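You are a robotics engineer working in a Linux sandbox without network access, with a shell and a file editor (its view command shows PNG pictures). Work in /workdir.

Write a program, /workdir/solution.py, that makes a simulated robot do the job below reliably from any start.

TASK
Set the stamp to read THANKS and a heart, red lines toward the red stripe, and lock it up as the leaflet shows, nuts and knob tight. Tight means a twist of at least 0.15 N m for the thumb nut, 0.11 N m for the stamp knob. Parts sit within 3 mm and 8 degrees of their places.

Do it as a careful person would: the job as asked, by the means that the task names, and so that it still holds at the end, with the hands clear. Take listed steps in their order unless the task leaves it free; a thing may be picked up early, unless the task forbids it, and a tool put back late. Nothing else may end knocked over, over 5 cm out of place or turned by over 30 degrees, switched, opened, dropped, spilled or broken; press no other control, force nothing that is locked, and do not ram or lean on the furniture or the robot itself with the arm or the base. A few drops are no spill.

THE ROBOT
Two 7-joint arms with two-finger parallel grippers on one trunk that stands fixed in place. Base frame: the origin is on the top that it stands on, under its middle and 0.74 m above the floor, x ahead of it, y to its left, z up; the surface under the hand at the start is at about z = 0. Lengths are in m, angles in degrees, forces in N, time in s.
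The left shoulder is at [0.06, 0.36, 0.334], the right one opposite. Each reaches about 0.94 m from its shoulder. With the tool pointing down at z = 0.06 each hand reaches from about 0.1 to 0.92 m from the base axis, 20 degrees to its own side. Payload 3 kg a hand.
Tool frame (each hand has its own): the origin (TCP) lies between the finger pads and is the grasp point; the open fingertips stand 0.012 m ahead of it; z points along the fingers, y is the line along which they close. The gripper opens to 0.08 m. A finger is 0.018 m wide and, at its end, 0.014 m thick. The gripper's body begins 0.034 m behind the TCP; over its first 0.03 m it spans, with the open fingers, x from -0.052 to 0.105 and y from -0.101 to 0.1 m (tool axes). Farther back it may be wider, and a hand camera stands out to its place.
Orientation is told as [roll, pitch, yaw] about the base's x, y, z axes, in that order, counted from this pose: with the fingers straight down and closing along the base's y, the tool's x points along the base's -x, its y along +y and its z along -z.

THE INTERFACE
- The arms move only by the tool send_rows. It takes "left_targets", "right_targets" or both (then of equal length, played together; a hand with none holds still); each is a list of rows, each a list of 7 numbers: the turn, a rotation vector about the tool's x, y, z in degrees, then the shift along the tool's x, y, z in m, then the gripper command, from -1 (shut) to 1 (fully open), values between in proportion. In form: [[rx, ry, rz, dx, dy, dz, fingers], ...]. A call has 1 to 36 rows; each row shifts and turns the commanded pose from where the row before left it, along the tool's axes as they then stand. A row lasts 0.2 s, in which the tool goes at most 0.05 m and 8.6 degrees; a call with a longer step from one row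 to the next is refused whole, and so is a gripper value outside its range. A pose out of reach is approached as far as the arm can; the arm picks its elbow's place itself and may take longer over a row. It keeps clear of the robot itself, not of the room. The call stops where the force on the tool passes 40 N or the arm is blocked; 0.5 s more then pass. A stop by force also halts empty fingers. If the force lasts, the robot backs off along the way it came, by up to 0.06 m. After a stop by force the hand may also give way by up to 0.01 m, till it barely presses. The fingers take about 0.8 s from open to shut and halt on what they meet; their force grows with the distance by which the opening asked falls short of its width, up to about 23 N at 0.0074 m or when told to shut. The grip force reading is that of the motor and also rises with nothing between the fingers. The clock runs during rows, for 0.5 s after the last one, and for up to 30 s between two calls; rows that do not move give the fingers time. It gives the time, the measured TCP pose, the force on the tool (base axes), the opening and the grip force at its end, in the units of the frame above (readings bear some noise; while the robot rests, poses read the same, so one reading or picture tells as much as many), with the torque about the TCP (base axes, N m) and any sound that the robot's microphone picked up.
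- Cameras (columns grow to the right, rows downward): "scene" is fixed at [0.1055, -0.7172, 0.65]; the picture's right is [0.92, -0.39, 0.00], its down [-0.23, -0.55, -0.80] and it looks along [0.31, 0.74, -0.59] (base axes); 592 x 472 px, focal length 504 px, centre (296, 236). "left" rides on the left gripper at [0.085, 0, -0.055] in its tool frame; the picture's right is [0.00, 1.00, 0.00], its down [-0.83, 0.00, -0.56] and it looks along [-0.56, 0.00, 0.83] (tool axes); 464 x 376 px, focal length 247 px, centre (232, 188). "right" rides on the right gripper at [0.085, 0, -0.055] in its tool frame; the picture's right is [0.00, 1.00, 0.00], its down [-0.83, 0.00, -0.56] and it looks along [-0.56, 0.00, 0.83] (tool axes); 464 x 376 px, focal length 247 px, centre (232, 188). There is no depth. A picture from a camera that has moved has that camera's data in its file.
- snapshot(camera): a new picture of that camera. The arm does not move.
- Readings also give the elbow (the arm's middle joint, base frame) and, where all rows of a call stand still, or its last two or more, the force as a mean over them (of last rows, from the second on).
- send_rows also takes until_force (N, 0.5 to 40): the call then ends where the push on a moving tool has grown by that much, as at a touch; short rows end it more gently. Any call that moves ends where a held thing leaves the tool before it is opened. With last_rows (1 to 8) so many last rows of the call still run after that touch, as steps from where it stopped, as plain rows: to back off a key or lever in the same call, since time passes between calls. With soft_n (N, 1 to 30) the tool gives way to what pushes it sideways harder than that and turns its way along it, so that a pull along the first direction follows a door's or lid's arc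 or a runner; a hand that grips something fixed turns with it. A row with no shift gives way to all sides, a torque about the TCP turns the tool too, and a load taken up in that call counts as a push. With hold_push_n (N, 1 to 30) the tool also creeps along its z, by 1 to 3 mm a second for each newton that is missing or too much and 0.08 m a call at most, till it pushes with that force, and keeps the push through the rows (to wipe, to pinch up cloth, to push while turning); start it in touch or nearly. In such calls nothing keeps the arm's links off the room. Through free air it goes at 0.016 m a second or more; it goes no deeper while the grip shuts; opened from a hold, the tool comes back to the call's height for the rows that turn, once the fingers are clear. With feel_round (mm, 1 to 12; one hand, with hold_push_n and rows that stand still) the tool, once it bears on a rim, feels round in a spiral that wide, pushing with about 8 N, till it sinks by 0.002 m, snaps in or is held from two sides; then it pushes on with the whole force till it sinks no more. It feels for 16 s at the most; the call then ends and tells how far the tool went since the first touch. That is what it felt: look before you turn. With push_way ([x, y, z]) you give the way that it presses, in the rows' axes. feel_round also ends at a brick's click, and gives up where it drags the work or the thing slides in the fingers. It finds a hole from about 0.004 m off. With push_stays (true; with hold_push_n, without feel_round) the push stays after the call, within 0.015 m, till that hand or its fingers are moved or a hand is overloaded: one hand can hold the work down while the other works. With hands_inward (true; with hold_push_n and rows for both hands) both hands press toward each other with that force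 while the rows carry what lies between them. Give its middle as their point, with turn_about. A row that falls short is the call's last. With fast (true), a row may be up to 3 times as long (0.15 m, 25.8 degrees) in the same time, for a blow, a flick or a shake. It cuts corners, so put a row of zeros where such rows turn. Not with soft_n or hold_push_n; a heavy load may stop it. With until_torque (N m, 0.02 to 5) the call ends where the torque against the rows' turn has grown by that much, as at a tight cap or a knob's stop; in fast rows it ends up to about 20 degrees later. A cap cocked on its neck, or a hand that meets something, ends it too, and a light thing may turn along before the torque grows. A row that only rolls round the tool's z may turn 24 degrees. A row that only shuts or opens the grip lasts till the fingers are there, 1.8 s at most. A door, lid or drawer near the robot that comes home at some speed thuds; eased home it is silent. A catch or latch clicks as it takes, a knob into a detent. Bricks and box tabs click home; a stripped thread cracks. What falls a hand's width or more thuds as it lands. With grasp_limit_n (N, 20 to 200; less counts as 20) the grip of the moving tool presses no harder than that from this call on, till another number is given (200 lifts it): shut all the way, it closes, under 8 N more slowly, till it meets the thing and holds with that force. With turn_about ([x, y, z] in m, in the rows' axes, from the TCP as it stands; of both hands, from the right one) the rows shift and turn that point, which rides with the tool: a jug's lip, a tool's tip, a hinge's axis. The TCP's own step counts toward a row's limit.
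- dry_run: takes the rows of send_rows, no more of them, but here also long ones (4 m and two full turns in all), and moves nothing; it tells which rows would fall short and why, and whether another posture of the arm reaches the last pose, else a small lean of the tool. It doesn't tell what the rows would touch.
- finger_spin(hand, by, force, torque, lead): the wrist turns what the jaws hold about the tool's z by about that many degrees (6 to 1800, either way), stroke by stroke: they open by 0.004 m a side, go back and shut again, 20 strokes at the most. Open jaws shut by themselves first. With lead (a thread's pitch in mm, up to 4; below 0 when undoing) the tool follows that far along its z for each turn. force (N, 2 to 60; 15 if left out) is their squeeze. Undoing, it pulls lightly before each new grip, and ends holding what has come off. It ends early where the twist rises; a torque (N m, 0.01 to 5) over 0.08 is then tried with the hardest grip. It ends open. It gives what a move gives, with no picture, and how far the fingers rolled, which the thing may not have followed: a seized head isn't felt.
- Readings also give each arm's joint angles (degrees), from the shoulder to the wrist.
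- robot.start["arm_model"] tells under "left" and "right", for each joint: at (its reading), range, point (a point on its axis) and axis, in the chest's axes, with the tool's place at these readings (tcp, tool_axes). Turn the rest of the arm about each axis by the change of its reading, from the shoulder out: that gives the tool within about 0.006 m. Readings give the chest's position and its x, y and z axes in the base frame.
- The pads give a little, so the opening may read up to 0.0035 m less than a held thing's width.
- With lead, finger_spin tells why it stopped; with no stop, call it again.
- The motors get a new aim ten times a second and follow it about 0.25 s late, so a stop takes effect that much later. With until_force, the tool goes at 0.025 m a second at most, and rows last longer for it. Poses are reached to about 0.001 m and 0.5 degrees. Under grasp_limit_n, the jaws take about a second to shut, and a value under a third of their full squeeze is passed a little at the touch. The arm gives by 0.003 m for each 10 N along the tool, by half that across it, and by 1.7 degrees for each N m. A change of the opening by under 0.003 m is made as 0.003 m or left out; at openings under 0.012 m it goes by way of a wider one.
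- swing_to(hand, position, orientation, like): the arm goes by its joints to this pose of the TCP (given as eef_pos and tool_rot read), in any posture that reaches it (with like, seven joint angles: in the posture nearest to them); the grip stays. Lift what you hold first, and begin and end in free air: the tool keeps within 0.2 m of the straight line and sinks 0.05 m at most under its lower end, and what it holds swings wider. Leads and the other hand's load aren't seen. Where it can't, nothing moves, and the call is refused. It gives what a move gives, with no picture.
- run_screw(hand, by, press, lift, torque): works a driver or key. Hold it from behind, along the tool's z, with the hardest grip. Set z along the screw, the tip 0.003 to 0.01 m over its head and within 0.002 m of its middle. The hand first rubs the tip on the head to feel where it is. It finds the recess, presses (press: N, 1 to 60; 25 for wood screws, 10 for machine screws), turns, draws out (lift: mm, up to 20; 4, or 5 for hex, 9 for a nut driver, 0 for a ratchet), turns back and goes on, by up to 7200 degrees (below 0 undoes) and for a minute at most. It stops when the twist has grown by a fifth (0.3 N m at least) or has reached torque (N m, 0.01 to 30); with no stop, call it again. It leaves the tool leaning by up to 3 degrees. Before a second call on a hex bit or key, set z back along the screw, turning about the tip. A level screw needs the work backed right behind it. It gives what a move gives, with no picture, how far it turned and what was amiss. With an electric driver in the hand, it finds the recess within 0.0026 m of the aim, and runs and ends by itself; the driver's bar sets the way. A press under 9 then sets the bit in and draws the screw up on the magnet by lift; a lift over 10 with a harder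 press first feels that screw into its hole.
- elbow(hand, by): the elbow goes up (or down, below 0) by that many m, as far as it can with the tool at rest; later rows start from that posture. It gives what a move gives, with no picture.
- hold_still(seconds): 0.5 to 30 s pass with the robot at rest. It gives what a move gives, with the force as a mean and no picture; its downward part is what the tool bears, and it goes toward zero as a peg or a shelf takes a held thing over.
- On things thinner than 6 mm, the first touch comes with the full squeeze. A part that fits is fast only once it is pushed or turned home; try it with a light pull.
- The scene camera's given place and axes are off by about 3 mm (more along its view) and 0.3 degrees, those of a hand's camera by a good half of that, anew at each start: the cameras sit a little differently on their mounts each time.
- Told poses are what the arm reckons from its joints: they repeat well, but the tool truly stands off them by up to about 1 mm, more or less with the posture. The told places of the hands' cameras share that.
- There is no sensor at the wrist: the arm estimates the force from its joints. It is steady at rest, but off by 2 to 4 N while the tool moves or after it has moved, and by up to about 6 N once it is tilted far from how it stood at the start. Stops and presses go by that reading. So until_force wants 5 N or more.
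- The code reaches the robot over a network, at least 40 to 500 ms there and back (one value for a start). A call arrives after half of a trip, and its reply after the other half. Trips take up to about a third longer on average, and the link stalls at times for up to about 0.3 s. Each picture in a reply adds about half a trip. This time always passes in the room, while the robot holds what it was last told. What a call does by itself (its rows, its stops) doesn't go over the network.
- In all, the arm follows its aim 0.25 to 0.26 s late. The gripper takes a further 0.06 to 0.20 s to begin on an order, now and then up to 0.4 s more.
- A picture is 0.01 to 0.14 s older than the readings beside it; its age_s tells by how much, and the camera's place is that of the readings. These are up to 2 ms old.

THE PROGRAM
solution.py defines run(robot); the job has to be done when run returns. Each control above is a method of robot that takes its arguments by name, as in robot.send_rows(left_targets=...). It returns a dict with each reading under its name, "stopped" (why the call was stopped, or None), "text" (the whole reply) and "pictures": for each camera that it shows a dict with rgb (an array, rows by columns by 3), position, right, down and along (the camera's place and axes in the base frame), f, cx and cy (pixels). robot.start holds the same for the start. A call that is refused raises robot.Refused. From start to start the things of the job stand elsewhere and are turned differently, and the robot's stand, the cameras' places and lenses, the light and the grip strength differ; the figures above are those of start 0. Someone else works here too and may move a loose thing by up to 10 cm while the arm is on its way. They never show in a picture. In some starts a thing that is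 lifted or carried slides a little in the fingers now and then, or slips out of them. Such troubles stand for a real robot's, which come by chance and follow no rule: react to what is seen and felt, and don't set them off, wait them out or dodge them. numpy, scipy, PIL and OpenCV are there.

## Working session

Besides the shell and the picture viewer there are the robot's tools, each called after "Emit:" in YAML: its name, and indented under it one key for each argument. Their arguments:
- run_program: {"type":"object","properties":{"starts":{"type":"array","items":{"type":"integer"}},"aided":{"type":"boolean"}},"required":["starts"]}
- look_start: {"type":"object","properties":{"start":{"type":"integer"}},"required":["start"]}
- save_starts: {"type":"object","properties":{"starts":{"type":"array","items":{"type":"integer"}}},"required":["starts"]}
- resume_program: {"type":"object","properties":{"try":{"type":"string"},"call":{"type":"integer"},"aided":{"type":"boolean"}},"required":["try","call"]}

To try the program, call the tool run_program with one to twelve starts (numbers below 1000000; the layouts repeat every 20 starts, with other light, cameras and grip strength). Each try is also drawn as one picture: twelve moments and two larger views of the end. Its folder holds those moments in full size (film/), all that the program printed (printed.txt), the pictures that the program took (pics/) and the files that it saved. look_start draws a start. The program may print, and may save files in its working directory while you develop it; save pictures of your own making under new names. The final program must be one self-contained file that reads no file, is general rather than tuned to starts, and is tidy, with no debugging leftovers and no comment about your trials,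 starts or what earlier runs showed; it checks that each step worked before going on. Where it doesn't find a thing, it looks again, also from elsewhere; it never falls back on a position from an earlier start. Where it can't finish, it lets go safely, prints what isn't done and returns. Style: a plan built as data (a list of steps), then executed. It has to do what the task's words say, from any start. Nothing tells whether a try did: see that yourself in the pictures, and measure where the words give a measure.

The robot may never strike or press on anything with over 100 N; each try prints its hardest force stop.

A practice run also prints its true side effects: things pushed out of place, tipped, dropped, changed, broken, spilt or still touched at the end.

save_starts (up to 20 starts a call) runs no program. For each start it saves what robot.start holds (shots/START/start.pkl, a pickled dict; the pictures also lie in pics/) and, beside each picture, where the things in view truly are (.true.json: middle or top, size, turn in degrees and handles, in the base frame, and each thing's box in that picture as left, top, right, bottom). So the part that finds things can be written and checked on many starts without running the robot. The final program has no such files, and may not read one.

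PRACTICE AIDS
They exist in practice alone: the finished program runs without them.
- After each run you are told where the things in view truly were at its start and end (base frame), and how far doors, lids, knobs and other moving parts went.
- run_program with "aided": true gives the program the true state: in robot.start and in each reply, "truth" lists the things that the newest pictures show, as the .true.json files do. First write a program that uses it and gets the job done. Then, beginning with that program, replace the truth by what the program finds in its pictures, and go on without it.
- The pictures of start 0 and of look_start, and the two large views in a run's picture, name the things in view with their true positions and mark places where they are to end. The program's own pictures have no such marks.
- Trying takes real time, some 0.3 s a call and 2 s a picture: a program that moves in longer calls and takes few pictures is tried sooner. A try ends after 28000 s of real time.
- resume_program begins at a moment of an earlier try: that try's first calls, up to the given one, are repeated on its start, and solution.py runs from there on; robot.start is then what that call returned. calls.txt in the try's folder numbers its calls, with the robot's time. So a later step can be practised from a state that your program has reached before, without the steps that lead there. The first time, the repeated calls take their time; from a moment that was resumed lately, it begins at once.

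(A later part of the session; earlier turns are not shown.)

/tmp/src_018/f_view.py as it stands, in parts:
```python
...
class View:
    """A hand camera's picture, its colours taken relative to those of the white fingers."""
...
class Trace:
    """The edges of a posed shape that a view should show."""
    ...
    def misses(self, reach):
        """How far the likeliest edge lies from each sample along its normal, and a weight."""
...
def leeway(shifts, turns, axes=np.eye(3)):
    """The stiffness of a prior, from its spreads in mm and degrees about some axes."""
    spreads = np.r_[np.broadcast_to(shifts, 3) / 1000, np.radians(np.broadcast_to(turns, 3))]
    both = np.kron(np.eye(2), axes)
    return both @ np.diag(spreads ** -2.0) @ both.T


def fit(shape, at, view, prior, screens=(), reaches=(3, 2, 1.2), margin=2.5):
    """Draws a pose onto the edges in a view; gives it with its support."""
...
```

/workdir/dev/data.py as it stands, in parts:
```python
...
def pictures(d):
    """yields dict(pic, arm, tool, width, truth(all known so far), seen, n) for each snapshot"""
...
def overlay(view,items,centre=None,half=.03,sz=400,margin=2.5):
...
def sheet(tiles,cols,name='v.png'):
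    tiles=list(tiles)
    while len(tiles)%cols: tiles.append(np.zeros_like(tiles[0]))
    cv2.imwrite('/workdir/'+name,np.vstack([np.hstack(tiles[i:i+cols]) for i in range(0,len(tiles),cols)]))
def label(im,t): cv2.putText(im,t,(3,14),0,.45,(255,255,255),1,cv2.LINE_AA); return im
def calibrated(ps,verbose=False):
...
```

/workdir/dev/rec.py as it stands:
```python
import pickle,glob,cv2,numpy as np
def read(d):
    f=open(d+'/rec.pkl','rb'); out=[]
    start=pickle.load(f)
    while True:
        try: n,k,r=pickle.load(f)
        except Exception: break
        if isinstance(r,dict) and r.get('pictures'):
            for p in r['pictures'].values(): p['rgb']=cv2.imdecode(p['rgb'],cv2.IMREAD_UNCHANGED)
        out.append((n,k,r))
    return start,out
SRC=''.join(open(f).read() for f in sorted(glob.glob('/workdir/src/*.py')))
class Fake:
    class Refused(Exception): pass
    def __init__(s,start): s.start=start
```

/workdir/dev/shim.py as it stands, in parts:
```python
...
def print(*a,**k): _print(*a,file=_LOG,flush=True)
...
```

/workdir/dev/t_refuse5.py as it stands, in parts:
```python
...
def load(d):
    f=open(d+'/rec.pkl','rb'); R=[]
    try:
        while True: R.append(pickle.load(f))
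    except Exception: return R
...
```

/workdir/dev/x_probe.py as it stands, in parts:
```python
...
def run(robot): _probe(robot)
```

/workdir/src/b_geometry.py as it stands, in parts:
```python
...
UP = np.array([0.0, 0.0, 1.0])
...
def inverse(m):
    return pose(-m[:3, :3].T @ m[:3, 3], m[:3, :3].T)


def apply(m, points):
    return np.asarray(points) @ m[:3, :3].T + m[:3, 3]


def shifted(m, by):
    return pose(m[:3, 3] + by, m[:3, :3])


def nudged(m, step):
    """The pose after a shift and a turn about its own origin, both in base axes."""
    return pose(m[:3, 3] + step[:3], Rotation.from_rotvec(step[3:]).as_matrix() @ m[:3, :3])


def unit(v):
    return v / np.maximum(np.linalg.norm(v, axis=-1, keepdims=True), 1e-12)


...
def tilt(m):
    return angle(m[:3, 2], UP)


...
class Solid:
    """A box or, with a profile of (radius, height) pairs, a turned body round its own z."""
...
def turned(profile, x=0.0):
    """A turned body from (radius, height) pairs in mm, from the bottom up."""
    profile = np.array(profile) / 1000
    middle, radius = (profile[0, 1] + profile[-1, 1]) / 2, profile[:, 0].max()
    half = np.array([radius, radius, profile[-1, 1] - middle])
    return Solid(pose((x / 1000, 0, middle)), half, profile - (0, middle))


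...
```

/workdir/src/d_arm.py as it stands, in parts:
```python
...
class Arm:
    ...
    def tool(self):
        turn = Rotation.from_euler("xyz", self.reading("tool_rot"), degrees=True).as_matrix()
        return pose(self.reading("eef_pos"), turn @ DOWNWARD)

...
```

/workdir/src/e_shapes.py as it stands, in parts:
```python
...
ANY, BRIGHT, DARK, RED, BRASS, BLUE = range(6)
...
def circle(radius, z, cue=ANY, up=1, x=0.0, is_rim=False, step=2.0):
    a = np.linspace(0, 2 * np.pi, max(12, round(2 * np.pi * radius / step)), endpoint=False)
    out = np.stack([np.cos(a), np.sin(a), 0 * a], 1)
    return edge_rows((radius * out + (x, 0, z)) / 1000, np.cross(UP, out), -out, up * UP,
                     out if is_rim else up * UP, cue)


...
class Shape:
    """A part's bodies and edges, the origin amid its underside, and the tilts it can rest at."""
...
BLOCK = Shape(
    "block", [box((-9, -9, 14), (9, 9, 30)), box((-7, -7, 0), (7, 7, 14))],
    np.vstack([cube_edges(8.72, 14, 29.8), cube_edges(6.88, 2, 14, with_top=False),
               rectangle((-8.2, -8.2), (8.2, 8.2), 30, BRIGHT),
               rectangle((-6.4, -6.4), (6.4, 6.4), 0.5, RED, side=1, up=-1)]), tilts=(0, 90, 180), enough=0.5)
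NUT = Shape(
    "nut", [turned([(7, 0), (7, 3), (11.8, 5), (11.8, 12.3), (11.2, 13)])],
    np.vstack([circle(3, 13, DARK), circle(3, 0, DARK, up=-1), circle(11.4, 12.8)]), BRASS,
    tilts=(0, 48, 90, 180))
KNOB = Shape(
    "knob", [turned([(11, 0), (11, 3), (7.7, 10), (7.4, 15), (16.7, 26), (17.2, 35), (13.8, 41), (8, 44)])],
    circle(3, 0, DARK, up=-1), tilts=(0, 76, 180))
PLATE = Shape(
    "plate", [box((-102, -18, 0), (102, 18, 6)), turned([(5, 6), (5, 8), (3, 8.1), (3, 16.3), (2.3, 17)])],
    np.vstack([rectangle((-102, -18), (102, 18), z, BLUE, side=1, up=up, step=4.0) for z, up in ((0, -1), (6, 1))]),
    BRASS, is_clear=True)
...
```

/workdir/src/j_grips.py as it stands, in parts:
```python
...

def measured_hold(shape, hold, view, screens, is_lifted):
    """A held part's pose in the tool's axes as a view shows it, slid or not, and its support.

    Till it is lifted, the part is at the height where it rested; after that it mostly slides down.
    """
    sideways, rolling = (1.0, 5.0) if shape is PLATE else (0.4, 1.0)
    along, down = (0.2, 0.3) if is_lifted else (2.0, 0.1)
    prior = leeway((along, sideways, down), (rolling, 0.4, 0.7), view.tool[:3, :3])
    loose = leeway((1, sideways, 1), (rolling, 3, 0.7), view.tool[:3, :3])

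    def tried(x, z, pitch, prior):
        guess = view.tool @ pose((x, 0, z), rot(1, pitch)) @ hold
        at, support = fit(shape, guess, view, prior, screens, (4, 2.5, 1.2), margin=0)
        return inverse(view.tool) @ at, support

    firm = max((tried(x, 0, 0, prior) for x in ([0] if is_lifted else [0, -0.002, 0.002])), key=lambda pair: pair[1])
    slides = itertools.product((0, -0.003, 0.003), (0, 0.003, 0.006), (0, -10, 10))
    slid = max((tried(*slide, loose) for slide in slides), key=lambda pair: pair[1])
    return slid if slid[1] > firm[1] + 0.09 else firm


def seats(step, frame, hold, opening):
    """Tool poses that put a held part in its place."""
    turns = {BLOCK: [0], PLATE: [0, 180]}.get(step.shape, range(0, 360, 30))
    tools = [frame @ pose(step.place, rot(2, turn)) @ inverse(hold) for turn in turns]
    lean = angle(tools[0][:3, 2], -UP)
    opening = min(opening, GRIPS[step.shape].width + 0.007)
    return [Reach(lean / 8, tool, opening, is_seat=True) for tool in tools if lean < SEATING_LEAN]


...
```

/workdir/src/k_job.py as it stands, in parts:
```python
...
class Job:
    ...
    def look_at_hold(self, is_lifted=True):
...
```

```bash
cd /workdir && cat dev/data.py | head -60; python3 - <<'E'
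import pickle
f=open('runs/019_start9/rec.pkl','rb'); R=[]
try:
    while True: R.append(pickle.load(f))
except Exception: pass
print([t for t in R[347][2]['truth'] if 'nut' in t['name'] or 'plate' in t['name']])
E
```

```text
import sys;sys.path.insert(0,'/workdir/dev')
from rec import *
exec(SRC)
np.set_printoptions(precision=4,suppress=True,linewidth=200)
def pictures(d):
    """yields dict(pic, arm, tool, width, truth(all known so far), seen, n) for each snapshot"""
    st,calls=read(d); rd=dict(st); out=[]; known={}
    mounts={a:inverse(pose(st[a+'_eef_pos'],Rotation.from_euler('xyz',st[a+'_tool_rot'],degrees=True).as_matrix()@DOWNWARD))@told_pose(st['pictures'][a]) for a in('left','right')}
    for i,(n,k,r) in enumerate(calls):
        if not isinstance(r,dict): continue
        if n=='snapshot':
            a=k['camera']
            if a=='scene': continue
            p=r['pictures'][a]
            out.append(dict(pic=p,arm=a,tool=pose(rd[a+'_eef_pos'],Rotation.from_euler('xyz',rd[a+'_tool_rot'],degrees=True).as_matrix()@DOWNWARD),mount=mounts[a],width=rd[a+'_width'],seen=r.get('truth',[]),n=i+1,dir=d))
        else: rd.update(r)
    return st,out
def overlay(view,items,centre=None,half=.03,sz=400,margin=2.5):
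    uv=view.project(np.array(centre)); d=(np.array(centre)-view.eye)@view.camera[:3,2]; r=half*view.focal/max(d,.01); k=sz/2/r
    M=np.array([[k,0,sz/2-uv[0]*k+.5*k-.5],[0,k,sz/2-uv[1]*k+.5*k-.5]])
    im=cv2.warpAffine(view.rgb,M,(sz,sz),flags=cv2.INTER_CUBIC)
    im=np.clip(im*(225/max(np.percentile(im,99),.2)),0,255).astype(np.uint8)[:,:,::-1].copy()
    col=[(0,255,255),(255,255,0),(255,0,255),(0,255,0),(255,0,0),(0,0,255)]
    for it in items:
        t=Trace(view,it[0],it[1],it[2] if len(it)>2 else (),margin)
        for p,c in zip((t.pixels-uv)*k+sz/2-.5,t.cues): cv2.circle(im,(int(p[0]*8),int(p[1]*8)),10,col[c],-1,cv2.LINE_AA,3)
    return im
def sheet(tiles,cols,name='v.png'):
    tiles=list(tiles)
    while len(tiles)%cols: tiles.append(np.zeros_like(tiles[0]))
    cv2.imwrite('/workdir/'+name,np.vstack([np.hstack(tiles[i:i+cols]) for i in range(0,len(tiles),cols)]))
def label(im,t): cv2.putText(im,t,(3,14),0,.45,(255,255,255),1,cv2.LINE_AA); return im
def calibrated(ps,verbose=False):
    mounts={}
    for a in('left','right'):
        Q=[P for P in ps if P['arm']==a and P['width']>.07][:3]
        if not Q: continue
        offs=[]
        for P in Q:
            v=View(P['pic'],P['tool'],P['mount'],P['width']); sh=pads_shape(P['width'])
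            at,s=search(sh,[shifted(v.tool,d*v.camera[:3,2]) for d in np.arange(-.01,.0101,.0005)],v,.005,leeway(4,.001),level=False,margin=0)
            offs.append(np.r_[(inverse(v.tool)@at)[:3,3],s/1000])
        if verbose: print(Q[0]['dir'][-7:],a,(np.array(offs)*1000).round(2).tolist())
        mounts[a]=shifted(Q[0]['mount'],-np.median(offs,0)[:3])
    for P in ps: P['view']=View(P['pic'],P['tool'],mounts.get(P['arm'],P['mount']),P['width'])
    return ps
def truth_of(st,ps):
    K={}
    for t in st.get('truth',[])+[t for P in ps for t in P['seen']]: K.setdefault(t['name']+(str(round(t['centre'][1],1)) if 'nut' in t['name'] else ''),t)
    return K
def true_pose(t):
    c=t['centre']; z=t['foot_top_z'][0]
    return pose((c[0],c[1],z),rot(2,t['yaw']))
def frame_pose(st,ps): return true_pose(truth_of(st,ps)['stamp frame'])
def inview(v,c,m=25):
    c=np.array(c); return (c-v.eye)@v.camera[:3,2]>0 and sample(v.free,v.project(c[None]))[0]>m
[{'name': 'locking plate', 'centre': [0.404, 0.11, 0.044], 'size': [0.204, 0.036, 0.016], 'yaw': -90.0, 'tilt': 0, 'foot_top_z': [0.036, 0.053]}, {'name': 'thumb nut', 'centre': [0.403, 0.199, 0.101], 'size': [0.024, 0.024, 0.013], 'yaw': 158.0, 'tilt': 0, 'foot_top_z': [0.095, 0.108]}, {'name': 'thumb nut', 'centre': [0.377, -0.275, 0.01], 'size': [0.024, 0.024, 0.013], 'yaw': -53.0, 'tilt': 48, 'foot_top_z': [-0.006, 0.026]}]
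```

```bash
cd /workdir && cat > dev/t_slide.py <<'E'
import sys;sys.path.insert(0,'/workdir/dev')
from data import *
import re
def holds(d):
    """sequences of held pictures with logged hold and truth"""
    st,ps=pictures(d); calibrated(ps); by={P['n']:P for P in ps}
    L=open(d+'/log.txt').read().split('\n'); n=0; seqs=[]; new=True
    for l in L:
        m=re.match(r'  #(\d+)',l)
        if m: n=int(m[1])
        if l.startswith('> take'): new=True
        m=re.match(r'< look_at_hold.*\| (.*) err',l)
        if m:
            P=by[n]; T=[t for t in P['seen'] if t['name']==m[1]]; t=min(T,key=lambda t:np.linalg.norm(t['centre']-P['tool'][:3,3]))
            P['t']=t; P['c']=apply(inverse(P['tool']),t['centre'])
            if np.linalg.norm(P['c'])>.04: continue
            if new: seqs.append([]); new=False
            seqs[-1].append(P)
    return seqs
if __name__=='__main__':
  for d in sys.argv[1:]:
    for S in holds(d):
        for a,b in zip(S,S[1:]):
            dc=(b['c']-a['c'])*1000; g=b['tool'][:3,:3].T@-UP
            if np.linalg.norm(dc[[0,2]])>1.9 or (abs(a['t']['tilt']-b['t']['tilt'])>2.5 and abs(a['tool'][2,2]-b['tool'][2,2])<.002 and abs(a['tool'][2,0]-b['tool'][2,0])<.03):
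                print(d[-8:],a['n'],b['n'],b['t']['name'],dc.round(1),'g',g.round(2),'tilt',a['t']['tilt'],b['t']['tilt'],'w',a['width'],b['width'])
E
OMP_NUM_THREADS=1 python3 dev/t_slide.py runs/019_start* runs/018_start{4,16} 2>&1 | tail -50
```

```text
9_start3 71 74 letter h block [1.1 0.6 1.9] g [0. 0. 1.] tilt 0 0 w 0.0172 0.0169
9_start5 41 46 letter t block [0.  0.2 2.2] g [ 0.01 -0.    1.  ] tilt 0 0 w 0.0173 0.017
9_start9 91 94 letter a block [-0.8 -0.1  2.3] g [-0.  0.  1.] tilt 0 0 w 0.0172 0.0172
9_start9 344 347 thumb nut [ 0.2 -0.8  3.3] g [-0.  0.  1.] tilt 0 0 w 0.0216 0.0216
8_start4 340 343 stamp knob [-0.7 -0.3 -3. ] g [-0.18 -0.01  0.98] tilt 0 4 w 0.0321 0.0321
```

```bash
cd /workdir && rm -rf /tmp/src_019 && cp -r src /tmp/src_019 && cat > dev/replay.py <<'E'
"""replays a recorded run with a given source dir; dumps hold measurements"""
import sys,glob,pickle,builtins;sys.path.insert(0,'/workdir/dev')
from rec import read
src,d=sys.argv[1:3]
exec(''.join(open(f).read() for f in sorted(glob.glob(src+'/*.py'))))
class End(BaseException): pass
class Replay:
    class Refused(Exception): pass
    def __init__(s,d): s.start,s.calls=read(d); s.n=0
    def __getattr__(s,name):
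        def f(**k):
            if s.n>=len(s.calls): raise End
            n,kk,r=s.calls[s.n]; s.n+=1
            if n!=name: print('diverged at',s.n); raise End
            if isinstance(r,str): raise s.Refused(r)
            s.last=r; return r
        return f
R=Replay(d); out=[]; _mh=measured_hold
def measured_hold(shape,hold,view,screens,is_lifted):
    h,s=_mh(shape,hold,view,screens,is_lifted)
    p=[p for p in R.last['pictures'].values()][0]
    T=[t for t in R.last.get('truth',[]) if shape.name in t['name'] and 'frame' not in t['name']]
    t=min(T,key=lambda t:np.linalg.norm(t['centre']-view.tool[:3,3]),default=None)
    out.append(dict(d=d,n=R.n,shape=shape.name,hold=hold,pic=p,tool=view.tool,mount=inverse(view.tool)@view.camera,width=view.opening,screens=[(x.at,x.half,x.profile) for x in screens],lifted=is_lifted,old=h,t=t))
    return h,s
try: run(R)
except End: pass
pickle.dump(out,open('/tmp/holds_'+d.split('/')[-1]+'.pkl','wb')); print(d,len(out),R.n,len(R.calls))
E
export OMP_NUM_THREADS=1; (for s in 0 1 2 3 5; do python3 dev/replay.py /tmp/src_019 runs/019_start$s | tail -1; done) > /tmp/a.txt 2>&1 & (for s in 7 8 9 13 14; do python3 dev/replay.py /tmp/src_019 runs/019_start$s| tail -1; done) > /tmp/b.txt 2>&1; wait; cat /tmp/a.txt /tmp/b.txt
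```

```text
runs/019_start0 55 408 408
runs/019_start1 50 356 356
runs/019_start2 51 405 405
runs/019_start3 55 392 392
runs/019_start5 16 288 288
runs/019_start7 47 342 342
runs/019_start8 30 377 377
runs/019_start9 61 465 465
runs/019_start13 48 381 381
runs/019_start14 51 374 374
```

```bash
cd /workdir && python3 - <<'E'
import re
s=open('src/j_grips.py').read()
a=s.index('def measured_hold'); b=s.index('def seats')
s=s[:a]+'''def measured_hold(shape, hold, view, screens, is_lifted):
    """A held part's pose in the tool's axes as a view shows it, and its support.

    One view tells little of depth. So the part is taken to be at the height where it rested till
    it is lifted, and then to stay put or slide straight down, unless something else fits far better.
    """
    closing = view.tool[:3, 1]
    level = unit(np.cross(UP, closing))
    axes = np.column_stack([level, closing, np.cross(level, closing)])
    sideways, rolling, pivoting = (1.0, 5.0, 2.0) if shape is PLATE else (0.4, 1.0, 0.4)

    def best(offsets, along, down, pivoting, handicap):
        prior = leeway((along, sideways, down), (rolling, pivoting, 0.7), axes)
        guesses = [nudged(view.tool @ hold, np.r_[axes @ (x, 0, z), np.radians(pitch) * closing]) for x, z, pitch in offsets]
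        at, support = max((fit(shape, at, view, prior, screens, (4, 2.5, 1.2), margin=0) for at in guesses),
                          key=lambda pair: pair[1])
        return support - handicap, support, inverse(view.tool) @ at

    fits = [best(itertools.product((0, -0.003, 0.003), (0, 0.003, 0.006), (0, -10, 10)), 1.0, 1.0, 3.0, 0.25)]
    if is_lifted:
        fits += [best([(0, 0, 0)], 0.15, 0.15, pivoting, 0.0),
                 best([(0, z, 0) for z in (0.001, 0.003, 0.005, 0.008)], 0.1, 1.5, pivoting, 0.03)]
    else:
        fits += [best([(x, 0, 0) for x in (0, -0.002, 0.002)], 2.0, 0.1, pivoting, 0.0)]
    _, support, hold = max(fits, key=lambda entry: entry[0])
    return hold, support


'''+s[b:]
open('src/j_grips.py','w').write(s)
E
cat > dev/t_hold4.py <<'E'
import sys;sys.path.insert(0,'/workdir/dev')
from data import *
import builtins
SH={s.name:s for s in(BLOCK,NUT,KNOB,PLATE)}; E={}
for f in sys.argv[1:]:
    H=pickle.load(open(f,'rb'))
    for h in H:
        sh=SH[h['shape']]; v=View(h['pic'],h['tool'],h['mount'],h['width'])
        if not h['lifted']: hold=h['hold']
        got=[]
        def max(it,*a,key=None,**k):
            if key is None or a: return builtins.max(it,*a,**k) if key is None else builtins.max(it,*a,key=key,**k)
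            it=list(it)
            if it and len(it[0])==3: got[:]=it
            return builtins.max(it,key=key,**k)
        new,s=measured_hold(sh,hold,v,[Solid(*x) for x in h['screens']],h['lifted']); del max
        t=h['t']; c=apply(inverse(v.tool),t['centre'])
        e=(apply(new,sh.middle)-c)*1000; eo=(apply(h['old'],sh.middle)-c)*1000; mv=(apply(new,sh.middle)-apply(hold,sh.middle))*1000
        if np.abs(e).max()<10: E.setdefault(sh.name,[]).append(np.r_[e,eo,tilt(v.tool@new)-t['tilt'],tilt(v.tool@h['old'])-t['tilt']])
        if np.abs(mv).max()>1 or np.abs(e).max()>2 or got[0][1]>s+.12: print(f[-11:-4],h['n'],sh.name,'L' if h['lifted'] else '-','mv',mv.round(1),'err',e.round(1),[round(g[1],2) for g in got],f"tilt {tilt(v.tool@new):.0f}/{t['tilt']}")
        hold=new
for k,v in E.items(): print(k,len(v),'rms new/old',np.sqrt((np.array(v)**2).mean(0)).round(2))
E
export OMP_NUM_THREADS=1; python3 dev/t_hold4.py /tmp/holds_019_start{0,1,2,3,5}.pkl > /tmp/a.txt 2>&1 & python3 dev/t_hold4.py /tmp/holds_019_start{7,8,9,13,14}.pkl > /tmp/b.txt 2>&1; wait; cat /tmp/a.txt /tmp/b.txt
```

```text
Traceback (most recent call last):
  File "/workdir/dev/t_hold4.py", line 20, in <module>
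    if np.abs(mv).max()>1 or np.abs(e).max()>2 or got[0][1]>s+.12: print(f[-11:-4],h['n'],sh.name,'L' if h['lifted'] else '-','mv',mv.round(1),'err',e.round(1),[round(g[1],2) for g in got],f"tilt {tilt(v.tool@new):.0f}/{t['tilt']}")
                                                  ~~~^^^
IndexError: list index out of range
Traceback (most recent call last):
  File "/workdir/dev/t_hold4.py", line 20, in <module>
    if np.abs(mv).max()>1 or np.abs(e).max()>2 or got[0][1]>s+.12: print(f[-11:-4],h['n'],sh.name,'L' if h['lifted'] else '-','mv',mv.round(1),'err',e.round(1),[round(g[1],2) for g in got],f"tilt {tilt(v.tool@new):.0f}/{t['tilt']}")
                                                  ~~~^^^
IndexError: list index out of range
```

```bash
cd /workdir && sed -i 's/^import builtins/import builtins,data/; s/        new,s=measured_hold(sh,hold,v,\(.*\)); del max/        data.max=max; new,s=measured_hold(sh,hold,v,\1); del max,data.max/' dev/t_hold4.py
export OMP_NUM_THREADS=1; python3 dev/t_hold4.py /tmp/holds_019_start{0,1,2,3,5}.pkl > /tmp/a.txt 2>&1 & python3 dev/t_hold4.py /tmp/holds_019_start{7,8,9,13,14}.pkl > /tmp/b.txt 2>&1; wait; cat /tmp/a.txt /tmp/b.txt
```

```text
_start0 344 knob - mv [ 4.  -0.  -0.8] err [ 6.8  0.2 -2.6] [0.72, 0.64] tilt 77/75
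_start0 346 knob L mv [0.  0.  0.1] err [ 6.5 -0.2 -2.3] [0.67, 0.56, 0.57] tilt 77/75
_start0 348 knob L mv [-7.2 -0.1  5.1] err [-0.1  0.6  2.4] [0.8, 0.51, 0.52] tilt 50/58
_start0 364 knob - mv [ 2.2 -0.   2.2] err [-0.4  0.6  2.3] [0.87, 0.6] tilt 66/75
_start0 366 knob L mv [ 0.1 -0.   0. ] err [-0.5  0.2  2.2] [0.88, 0.88, 0.87] tilt 66/75
_start0 370 knob L mv [0. 0. 0.] err [0.  0.3 2.3] [0.9, 0.9, 0.9] tilt 1/9
_start1 216 plate - mv [ 0.5 -1.7  0.1] err [-0.2  0.4 -0.2] [0.91, 0.91] tilt 20/20
_start1 315 knob - mv [-0.6 -0.   0.2] err [-0.3 -0.8 -0.9] [0.82, 0.59] tilt 76/75
_start1 317 knob L mv [ 0.3 -0.3  1.3] err [ 0.6 -0.8  0.7] [0.83, 0.61, 0.79] tilt 76/75
_start2 125 block - mv [-1.7  0.2  0.9] err [-0.2  0.3  1.2] [0.78, 0.75] tilt 90/90
_start2 355 knob L mv [-1.3 -0.2  1.7] err [0.7 0.4 1.8] [0.75, 0.67, 0.73] tilt 76/74
_start3 74 block L mv [-0.1  0.   2.4] err [ 0.4 -0.7  0.4] [0.65, 0.24, 0.62] tilt 0/0
_start3 176 block L mv [-0.   0.   2.1] err [0.8 0.4 0.3] [0.71, 0.32, 0.64] tilt 0/0
_start3 303 nut L mv [-0.1 -0.  -0.1] err [ 2.1  0.1 -0.2] [0.93, 0.93, 0.93] tilt 38/39
_start3 305 nut L mv [ 0.  -0.   0.1] err [2.1 0.1 0.1] [0.9, 0.85, 0.85] tilt 0/0
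_start3 356 knob L mv [-0.  -0.1 -0. ] err [ 2.5 -0.4 -0.2] [0.82, 0.7, 0.69] tilt 1/0
_start5 46 block L mv [0. 0. 2.] err [ 0.1 -0.4 -0.2] [0.71, 0.28, 0.73] tilt 0/0
block 139 rms new/old [0.72 0.5  0.33 0.91 0.5  0.77 0.43 0.69]
plate 19 rms new/old [0.41 0.34 0.44 0.9  0.34 0.44 0.93 0.82]
nut 37 rms new/old [0.94 0.38 0.36 0.92 0.38 0.38 0.49 0.48]
knob 32 rms new/old [1.85 0.51 1.18 1.32 0.45 1.34 3.15 5.46]
_start7 303 knob - mv [-1.   0.   0.6] err [-1.8  0.5 -0.1] [0.82, 0.67] tilt 76/76
_start7 305 knob L mv [0.1 0.1 0.2] err [-2.2  0.4  1.1] [0.85, 0.79, 0.82] tilt 77/76
_start9 94 block L mv [-0.   0.1  2.1] err [ 0.7  0.2 -0.5] [0.69, 0.38, 0.66] tilt 0/0
_start9 272 block - mv [-1.7  0.1  1. ] err [-1.6 -0.2  1. ] [0.75, 0.73] tilt 90/90
_start9 319 plate - mv [-2.1 -0.1 -0. ] err [-0.8  0.4 -0.5] [0.87, 0.87] tilt 1/0
_start9 347 nut L mv [-0.   0.   3.3] err [-0.3  0.4  0. ] [0.9, 0.22, 0.86] tilt 0/0
_start9 407 knob - mv [ 1.2 -0.2  0. ] err [ 0.6 -0.3 -1. ] [0.84, 0.72] tilt 76/74
_start9 430 knob L mv [ 0.  0. -0.] err [ 1.3 -0.3 -0.6] [0.73, 0.6, 0.57] tilt 1/1
start13 327 knob - mv [-1.   0.2  0.9] err [-1.5  0.1 -0. ] [0.79, 0.58] tilt 77/74
start14 66 block - mv [-1.4  0.   0. ] err [-0.9 -0.1 -0. ] [0.66, 0.64] tilt 0/0
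start14 207 block - mv [-1.3  0.1  0.9] err [-1.4  0.4  0.9] [0.78, 0.77] tilt 90/90
start14 306 nut - mv [1.2 0.  0. ] err [ 2.4 -0.5 -0.5] [0.9, 0.88] tilt 0/0
start14 308 nut L mv [0.  0.1 0.1] err [ 2.5 -0.6 -0.8] [0.86, 0.83, 0.82] tilt 0/0
start14 311 nut L mv [ 0.  -0.   0.1] err [ 2.  -0.1 -0.5] [0.9, 0.85, 0.85] tilt 0/0
start14 314 nut L mv [-0.  -0.1  0.1] err [ 2.  -0.5 -0.9] [0.9, 0.87, 0.86] tilt 0/0
start14 334 knob - mv [-2.4 -0.   2.6] err [-3.   0.   1.8] [0.8, 0.46] tilt 78/76
start14 336 knob L mv [0.1 0.  0. ] err [-3.3 -1.1  2.3] [0.84, 0.82, 0.84] tilt 78/76
start14 339 knob L mv [ 0.  0. -0.] err [-1.7  0.2  2.4] [0.86, 0.86, 0.85] tilt 5/8
block 157 rms new/old [0.55 0.34 0.39 0.77 0.35 0.6  0.39 0.58]
plate 14 rms new/old [0.86 0.42 0.3  0.87 0.42 0.29 0.69 0.69]
nut 34 rms new/old [0.91 0.35 0.45 1.48 0.36 0.88 0.34 1.25]
knob 32 rms new/old [1.28 0.39 0.85 1.65 0.39 1.13 1.29 3.99]
```

```bash
cd /workdir && cat > dev/t_knob.py <<'E'
import sys;sys.path.insert(0,'/workdir/dev')
from data import *
tiles=[]
for s,n in ((0,344),(14,334),(1,315),(13,327),(0,364),(0,388)):
    h=[h for h in pickle.load(open(f'/tmp/holds_019_start{s}.pkl','rb')) if h['n']==n][0]
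    v=View(h['pic'],h['tool'],h['mount'],h['width']); at=v.tool@h['hold']; t=h['t']
    at=shifted(at,t['centre']-apply(at,KNOB.middle))
    print(s,n,(apply(v.tool@h['hold'],KNOB.middle)-t['centre']).round(4),tilt(at),t['tilt'],t['size'],h['width'])
    tiles.append(label(overlay(v,[(KNOB,at)],apply(at,KNOB.middle),.036,400,0),f'{s} {n}'))
sheet(tiles,3)
E
python3 dev/t_knob.py
```

```text
0 344 [-0.0026  0.0019  0.001 ] 75.9978200354375 75 [0.034, 0.034, 0.044] 0.0325
14 334 [ 0.0001 -0.0002  0.001 ] 76.00415311327806 76 [0.034, 0.034, 0.044] 0.0323
1 315 [ 0.0009 -0.0002  0.001 ] 76.0041324342304 75 [0.034, 0.034, 0.044] 0.0322
13 327 [0.     0.0001 0.001 ] 76.0059713881423 74 [0.034, 0.034, 0.044] 0.0326
0 364 [-0.0024 -0.0006  0.001 ] 76.003615165756 75 [0.034, 0.034, 0.044] 0.0325
0 388 [ 0.0012 -0.0007 -0.    ] 0.10008007369355602 0 [0.034, 0.034, 0.044] 0.0325
```

View /workdir/v.png

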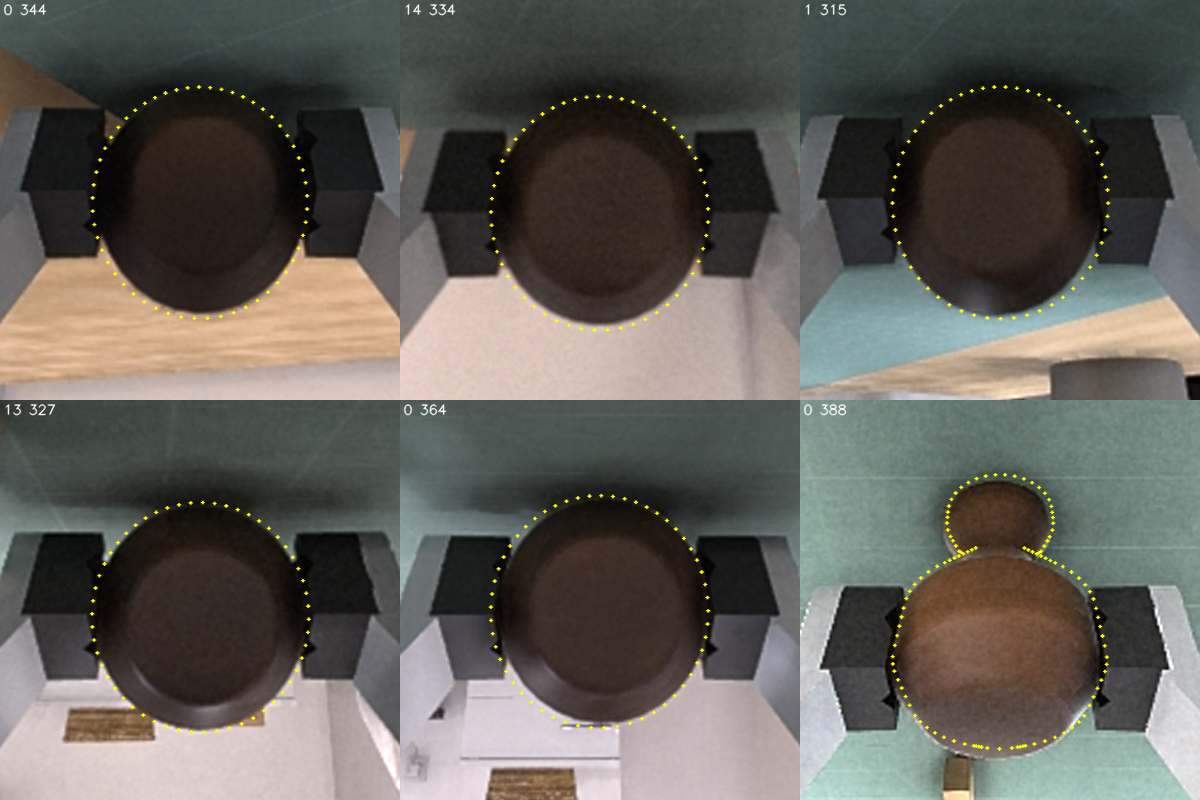

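```bash
cd /workdir && cat > dev/t_knob2.py <<'E'
import sys;sys.path.insert(0,'/workdir/dev')
from data import *
D=[]
for f in sorted(glob.glob('/tmp/holds_019*')):
    for h in pickle.load(open(f,'rb')):
        if h['shape']!='knob': continue
        if not h['lifted']: hold=h['hold']; first=h['t']['tilt']
        v=View(h['pic'],h['tool'],h['mount'],h['width']); at=v.tool@hold; t=h['t']
        if abs(tilt(at)-t['tilt'])>2.5: continue
        D.append((v,shifted(at,t['centre']-apply(at,(0,0,.022)))))
print(len(D))
def score(p,verbose=False):
    sh=Shape('k',[turned(p)],circle(3,0,DARK,up=-1)); S=[];M=[]
    for v,at in D:
        a,s=fit(sh,at,v,leeway((1,1,.3),.3,v.camera[:3,:3]),(),(3,1.5),0); S.append(s); M.append(np.abs(Trace(v,sh,a,(),0).misses(1.5)[0]).mean())
    if verbose: print(np.round(S,2))
    return np.mean(S)-.1*np.mean(M)
p=np.array([(11, 0), (11, 3), (7.7, 10), (7.4, 15), (16.7, 26), (17.2, 35), (13.8, 41), (8, 44)],float)
best=score(p,1); print(best)
for step in (1,.5,.5,.25):
    for i,j in itertools.product(range(len(p))[::-1],(0,1)):
        if j==1 and i in(0,len(p)-1): continue
        for sg in (1,-1):
            ok=False
            while True:
                q=p.copy(); q[i,j]+=sg*step*(1.5 if j else .6)
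                if (np.diff(q[:,1])<=0).any(): break
                s=score(q)
                if s<=best+.0005: break
                p,best,ok=q,s,True
            if ok: break
    print(step,round(best,3),p.round(2).tolist(),flush=True)
score(p,1)
E
OMP_NUM_THREADS=1 timeout 560 python3 dev/t_knob2.py
```

```text
63
[0.64 0.52 0.75 0.53 0.71 0.71 0.78 0.81 0.83 0.81 0.65 0.71 0.78 0.8  0.79 0.79 0.57 0.72 0.62 0.78 0.79 0.78 0.78 0.82 0.5  0.63 0.77 0.76 0.77 0.79 0.75 0.61 0.74 0.8  0.69 0.76 0.78 0.79 0.77
 0.85 0.81 0.75 0.78 0.8  0.74 0.77 0.66 0.72 0.74 0.77 0.8  0.77 0.76 0.83 0.81 0.86 0.82 0.84 0.66 0.78 0.81 0.82 0.81]
0.6576664933689942
1 0.749 [[10.4, 0.0], [11.0, 3.0], [7.7, 10.0], [7.4, 15.0], [16.7, 26.0], [16.6, 36.5], [12.6, 41.0], [8.6, 44.0]]
0.5 0.756 [[10.7, 0.0], [11.0, 3.0], [7.7, 9.25], [7.4, 15.0], [16.4, 26.0], [16.6, 36.5], [12.6, 41.0], [8.6, 44.0]]
0.5 0.759 [[10.7, 0.0], [10.7, 3.0], [7.7, 9.25], [7.4, 14.25], [16.4, 26.0], [16.6, 36.5], [12.6, 41.0], [8.6, 44.0]]
0.25 0.766 [[10.7, 0.0], [10.7, 3.0], [7.7, 9.62], [7.4, 14.25], [16.4, 26.0], [16.45, 36.5], [12.6, 41.0], [8.45, 44.0]]
[0.75 0.76 0.83 0.84 0.86 0.88 0.82 0.86 0.87 0.85 0.79 0.82 0.84 0.86 0.87 0.87 0.76 0.8  0.82 0.83 0.83 0.84 0.87 0.86 0.76 0.85 0.86 0.83 0.85 0.87 0.85 0.62 0.74 0.81 0.72 0.84 0.85 0.86 0.84
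 0.85 0.81 0.79 0.84 0.86 0.87 0.87 0.76 0.79 0.86 0.81 0.83 0.86 0.87 0.84 0.81 0.87 0.81 0.83 0.71 0.79 0.84 0.85 0.83]
```

```bash
cd /workdir && python3 - <<'E'
s=open('src/e_shapes.py').read()
s=s.replace('''[turned([(11, 0), (11, 3), (7.7, 10), (7.4, 15), (16.7, 26), (17.2, 35), (13.8, 41), (8, 44)])]''','''[turned([(10.7, 0), (10.7, 3), (7.7, 9.6), (7.4, 14.3), (16.4, 26), (16.5, 36.5), (12.6, 41), (8.5, 44)])]''')
open('src/e_shapes.py','w').write(s)
s=open('dev/t_hold4.py').read()
s=s.replace("        hold=new\n","        hold=new\n        A.setdefault((f[-11:-4],tuple(h['mount'][:3,3].round(4)*1000)),{}).setdefault(sh.name,[]).append(e)\n").replace("E={}","E={}; A={}")
s+="for k,v in A.items(): print(k[0],np.round(k[1],1),*[f'{n}{len(e)} {np.median(e,0).round(1)}' for n,e in v.items()])\n"
s=s.replace("if np.abs(mv).max()>1 or","if sh is KNOB and(np.abs(mv).max()>1 or").replace("got[0][1]>s+.12:","got[0][1]>s+.12):")
open('dev/t_hold4.py','w').write(s)
E
export OMP_NUM_THREADS=1; python3 dev/t_hold4.py /tmp/holds_019_start{0,1,2,3,5}.pkl > /tmp/a.txt 2>&1 & python3 dev/t_hold4.py /tmp/holds_019_start{7,8,9,13,14}.pkl > /tmp/b.txt 2>&1; wait; cat /tmp/a.txt /tmp/b.txt
```

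```text
_start0 344 knob - mv [-1.1 -0.4  0.4] err [ 1.7 -0.1 -1.4] [0.76, 0.68] tilt 76/75
_start0 364 knob - mv [ 3.4  0.  -1.4] err [ 0.7  0.7 -1.3] [0.84, 0.63] tilt 76/75
_start0 366 knob L mv [ 0.5 -0.1  1.1] err [ 1.1  0.2 -0.4] [0.88, 0.63, 0.81] tilt 76/75
_start2 355 knob L mv [-1.1  0.   1.6] err [0.5 0.3 1.5] [0.79, 0.7, 0.78] tilt 76/74
_start3 352 knob L mv [-1.6  0.2  2.2] err [-1.1  0.7  1.5] [0.88, 0.77, 0.86] tilt 76/75
block 139 rms new/old [0.72 0.5  0.33 0.91 0.5  0.77 0.43 0.69]
plate 19 rms new/old [0.41 0.34 0.44 0.9  0.34 0.44 0.93 0.82]
nut 37 rms new/old [0.94 0.38 0.36 0.92 0.38 0.38 0.49 0.48]
knob 32 rms new/old [0.92 0.48 0.78 1.32 0.45 1.34 1.15 5.46]
_start0 [ 86.5   1.1 -54.7] block8 [-1.   0.5 -0. ] knob4 [-0.7  0.1 -0.2]
_start0 [ 84.   -0.2 -56.2] block25 [ 0.4 -0.2  0. ] plate4 [-0.4  0.   0.5] nut8 [ 0.7 -0.3  0.4] knob6 [ 1.5  0.2 -0.9]
_start1 [ 83.7   0.9 -56.3] block12 [-0.1 -0.1 -0. ]
_start1 [ 83.4   0.2 -55. ] block16 [0.3 0.1 0. ] plate7 [-0.2  0.3 -0.3] nut8 [0.4 0.4 0.2] knob7 [ 0.8 -0.2  0. ]
_start2 [ 82.4  -1.9 -54.2] block11 [-0.   0.3  0.2] plate4 [-0.2 -0.1 -0.4] nut4 [0.3 0.  0.2] knob4 [ 0.3 -0.1  0. ]
_start2 [ 84.8  -1.1 -56.9] block20 [0.1 0.1 0. ] nut4 [ 1.3 -0.1  0.4] knob4 [0.2 0.3 1.2]
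_start3 [ 84.4   1.3 -56.7] block4 [0.2 0.2 0.2] plate4 [0.4 0.4 0.3] nut8 [0.1 0.2 0.3] knob7 [ 0.4 -0.   0.1]
_start3 [ 84.2  -1.  -52.6] block27 [ 1.1 -0.4  0. ] nut5 [1.8 0.2 0.1]
_start5 [ 84.2  -0.1 -54. ] block4 [ 0.1 -0.3 -0.1]
_start5 [ 86.3   0.5 -55.1] block4 [0.1 0.3 0. ]
_start5 [ 86.2   0.5 -55.1] block8 [-0.2  0.   0.2]
_start9 407 knob - mv [ 1.4 -0.1 -0. ] err [ 0.8 -0.1 -1. ] [0.84, 0.81] tilt 76/74
_start9 428 knob L mv [-1.4 -0.2  1.9] err [-0.6 -0.   0.9] [0.85, 0.77, 0.83] tilt 76/75
start13 346 knob - mv [1.2 0.  0. ] err [0.8 0.1 0. ] [0.84, 0.84] tilt 0/0
start14 334 knob - mv [0.7 0.  1.6] err [0.1 0.  0.8] [0.78, 0.47] tilt 74/76
block 157 rms new/old [0.55 0.34 0.39 0.77 0.35 0.6  0.39 0.58]
plate 14 rms new/old [0.86 0.42 0.3  0.87 0.42 0.29 0.69 0.69]
nut 34 rms new/old [0.91 0.35 0.45 1.48 0.36 0.88 0.34 1.25]
knob 32 rms new/old [0.79 0.4  0.62 1.65 0.39 1.13 1.26 3.99]
_start7 [ 85.8  -1.6 -57.2] block24 [ 0.4 -0.1 -0. ]
_start7 [ 86.2   2.1 -58.9] block4 [-0.2  0.   0.2] plate4 [-0.7 -0.2 -0.3] nut8 [-0.3 -0.1  0.5] knob7 [ 0.1 -0.   0.3]
_start8 [ 85.1  -0.4 -53.7] block26 [-0.1 -0.2  0. ]
_start8 [ 86.9  -1.6 -57.5] block4 [-0.2  0.2  0.1]
_start9 [ 81.8  -0.1 -53. ] block20 [ 0.1 -0.1  0.1] nut4 [-0.1  0.2  0.1]
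_start9 [ 85.8  -1.6 -55. ] block4 [ 0.2  0.2 -0.2]
_start9 [ 85.9  -1.6 -55. ] block15 [ 0.1 -0.1  0.2] plate4 [-0.6  0.5 -0.4] nut4 [-0.2  0.   0. ] knob10 [ 0.6  0.1 -0.4]
start13 [ 85.7  -0.5 -57. ] block4 [ 0.4 -0.2 -0. ] nut10 [0.5 0.2 0.5] knob8 [ 0.1 -0.1  0. ]
start13 [ 85.    2.4 -54.3] block24 [-0.6  0.   0. ] plate2 [-0.2  0.4 -0.2]
start14 [ 85.9  -1.1 -55.9] block16 [-0.6  0.1  0.1] plate4 [-1.2  0.   0.1] nut4 [0.  0.3 0.3]
start14 [ 84.1   0.3 -54.5] block5 [ 0.3 -0.  -0.1]
start14 [ 84.4   0.4 -54.7] block11 [0.2 0.  0.2] nut4 [ 2.2 -0.5 -0.6] knob7 [ 0.7 -0.2  0.3]
```

```bash
cd /workdir && sed -n '/> do tighten the right/,/#318 /p' runs/019_start14/log.txt | cut -c1-190 | grep -v "snapshot\|hold support" | head -40; cat > dev/t_knob.py <<'E'
import sys;sys.path.insert(0,'/workdir/dev')
from data import *
tiles=[]
for s,n in ((14,306),(14,308),(14,314),(14,276),(3,278),(2,324)):
    h=[h for h in pickle.load(open(f'/tmp/holds_019_start{s}.pkl','rb')) if h['n']>=n][0]
    v=View(h['pic'],h['tool'],h['mount'],h['width']); at=v.tool@h['old']; t=h['t']
    at2=shifted(at,t['centre']-apply(at,NUT.middle))
    print(s,n,(apply(v.tool@h['hold'],NUT.middle)-t['centre']).round(4),tilt(at),t['tilt'],t['centre'],h['width'])
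    tiles.append(label(overlay(v,[(NUT,at)],apply(at,NUT.middle),.024,400,0),f'{s} {n}'))
sheet(tiles,3)
E
python3 dev/t_knob.py
```

```text
> do tighten the right thumb nut
  #296 swing_to r t699 [0.3811,-0.3318,0.0809] [0.0,24.0,-0.1] F[1.5,-0.7,-0.4] w0.0799 J[17,7,-12,154,5,44,0] dJ4  
< look cpu1.5 n12
< find cpu1.6 nut@[0.336,-0.332,0.008]t0| thumb nut err(tool) [ 0.6  0.6 -0.3] tilt 0.0/0 yaw -0.2/-88.0
> take nut tighten the right thumb nut
< choose_grip cpu0.5 left cost3.4 open0.038 z0.0140 lean0
  #298 swing_to r t704 [0.3981,-0.5963,0.3607] [0.0,0.2,0.2] F[2.1,-1.3,-2.3] w0.0799 J[-34,-25,-1,140,-1,65,-35] dJ1  
  #299 swing_to l t707 [0.3686,0.1301,0.2121] [0.3,4.7,-52.9] F[-1.4,1.3,0.1] w0.0799 J[14,-16,24,154,7,46,-21] dJ1  
  #300 swing_to l t710 [0.3353,-0.3324,0.0642] [-0.1,0.0,-90.2] F[-0.5,0.5,-1.1] w0.0799 J[48,60,30,72,-31,56,-8] dJ1  
< look cpu0.7 n12
  #302 send_rows l t713 [0.3357,-0.3321,0.0645] [-0.1,0.0,-90.2] F[-0.3,0.4,-1.3] w0.0373 J[48,60,30,73,-31,55,-8]  
  #303 send_rows l t714 [0.3359,-0.3318,0.0485] [-0.1,0.0,-90.2] F[-0.8,1.0,-0.1] w0.0373 J[48,61,29,72,-31,54,-8]  
  #304 send_rows l t717 [0.3355,-0.3317,0.014] [-0.1,0.0,-90.2] F[-0.7,1.1,-0.1] w0.0373 J[49,65,28,70,-32,52,-8] {'until_force': 8} 
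  #305 send_rows l t718 [0.3355,-0.3317,0.0141] [-0.1,0.0,-90.2] F[-0.6,1.1,0.2] w0.0231 J[49,65,28,70,-32,52,-8]  
< look_at_hold cpu0.3 [ 1.1  0.  13.1] ax[-0.1  0. ] | thumb nut err(tool) [ 2.4 -0.5 -0.5] tilt 0.2/0 yaw -0.2/-88.0
  #307 send_rows l t721 [0.3353,-0.3316,0.0645] [-0.1,0.0,-90.2] F[-1.1,0.4,-0.4] w0.0231 J[48,60,29,73,-30,55,-8]  
< look_at_hold cpu0.3 [ 1.1  0.1 13.3] ax[-0.2  0.1] | thumb nut err(tool) [ 2.5 -0.6 -0.7] tilt 0.3/0 yaw -0.2/-88.0
< look cpu1.2 n12
> seat tighten the right thumb nut 
  #309 swing_to l t726 [0.4019,-0.028,0.1115] [0.2,-0.3,-149.7] F[0.2,1.4,-0.5] w0.0231 J[30,17,17,134,-10,29,-94] dJ2  
  #310 send_rows l t727 [0.4017,-0.0283,0.1113] [0.2,-0.3,-149.7] F[0.2,1.5,-0.6] w0.0231 J[30,18,17,134,-10,29,-94]  
< look_at_hold cpu0.3 [ 1.1  0.  13.4] ax[-0.3  0.1] | thumb nut err(tool) [ 2.  -0.2 -0.4] tilt 0.1/0 yaw -59.7/-148.0
< look cpu0.4 n12
< refit_frame cpu0.0 [0.4032 0.0595 0.006 ] -90.43
  #312 send_rows l t728 [0.4019,-0.0292,0.111] [0.2,-0.3,-150.2] F[0.4,1.6,-0.3] w0.0231 J[30,18,17,134,-10,29,-95]  
  #313 send_rows l t730 [0.4016,-0.0291,0.0767] [0.3,-0.3,-150.2] F[-0.7,0.5,-1.2] w0.0231 J[32,23,16,133,-13,25,-92]  
< look_at_hold cpu0.2 [ 1.1 -0.  13.5] ax[-0.3 -0.1] | thumb nut err(tool) [ 2.  -0.5 -0.7] tilt 0.4/0 yaw -60.2/-148.0
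< look cpu0.3 n12
< refit_frame cpu0.0 [0.4034 0.0594 0.006 ] -90.46
  #315 send_rows l t732 [0.4019,-0.0294,0.0687] [-0.2,-0.1,-150.2] F[-0.2,1.4,-0.6] w0.0231 J[32,24,15,133,-14,25,-92]  
  #316 send_rows l t734 [0.4017,-0.0294,0.065] [-0.3,-0.1,-150.3] F[-0.4,1.5,0.3] w0.0231 J[32,24,15,132,-14,25,-91] {'until_force': 6} ["stopped in row 7 (left hand): the force on the tool 
  #317 send_rows l t742 [0.4039,-0.0273,0.062] [0.0,-0.4,-150.7] F[0.8,2.7,0.7] w0.0231 J[31,25,15,133,-15,24,-92] {'hold_push_n': 6, 'feel_round': 4, 'push_way': [0.0017453283658983086, 0.0
  #318 send_rows l t743 [0.4037,-0.0275,0.0619] [0.0,-0.4,-150.7] F[0.0,1.1,-0.3] w0.031 J[31,25,15,133,-15,24,-92]  
14 306 [-0.0005  0.0012  0.0005] 0.19724837940557016 0 [0.336, -0.333, 0.007] 0.0231
14 308 [-0.0007  0.0025  0.0009] 0.3428453098851664 0 [0.336, -0.333, 0.057] 0.0231
14 314 [0.0015 0.0013 0.0008] 0.42244026237361276 0 [0.401, -0.03, 0.069] 0.0231
14 276 [-0.0003  0.     -0.0005] 0.15390285168422824 0 [0.346, -0.119, 0.013] 0.0215
3 278 [-0.0003 -0.0008 -0.0005] 0.5360576155688581 0 [0.332, -0.434, 0.007] 0.0224
2 324 [-0.0009 -0.0002 -0.0005] 0.08954034695971375 0 [0.481, -0.338, 0.013] 0.023
```

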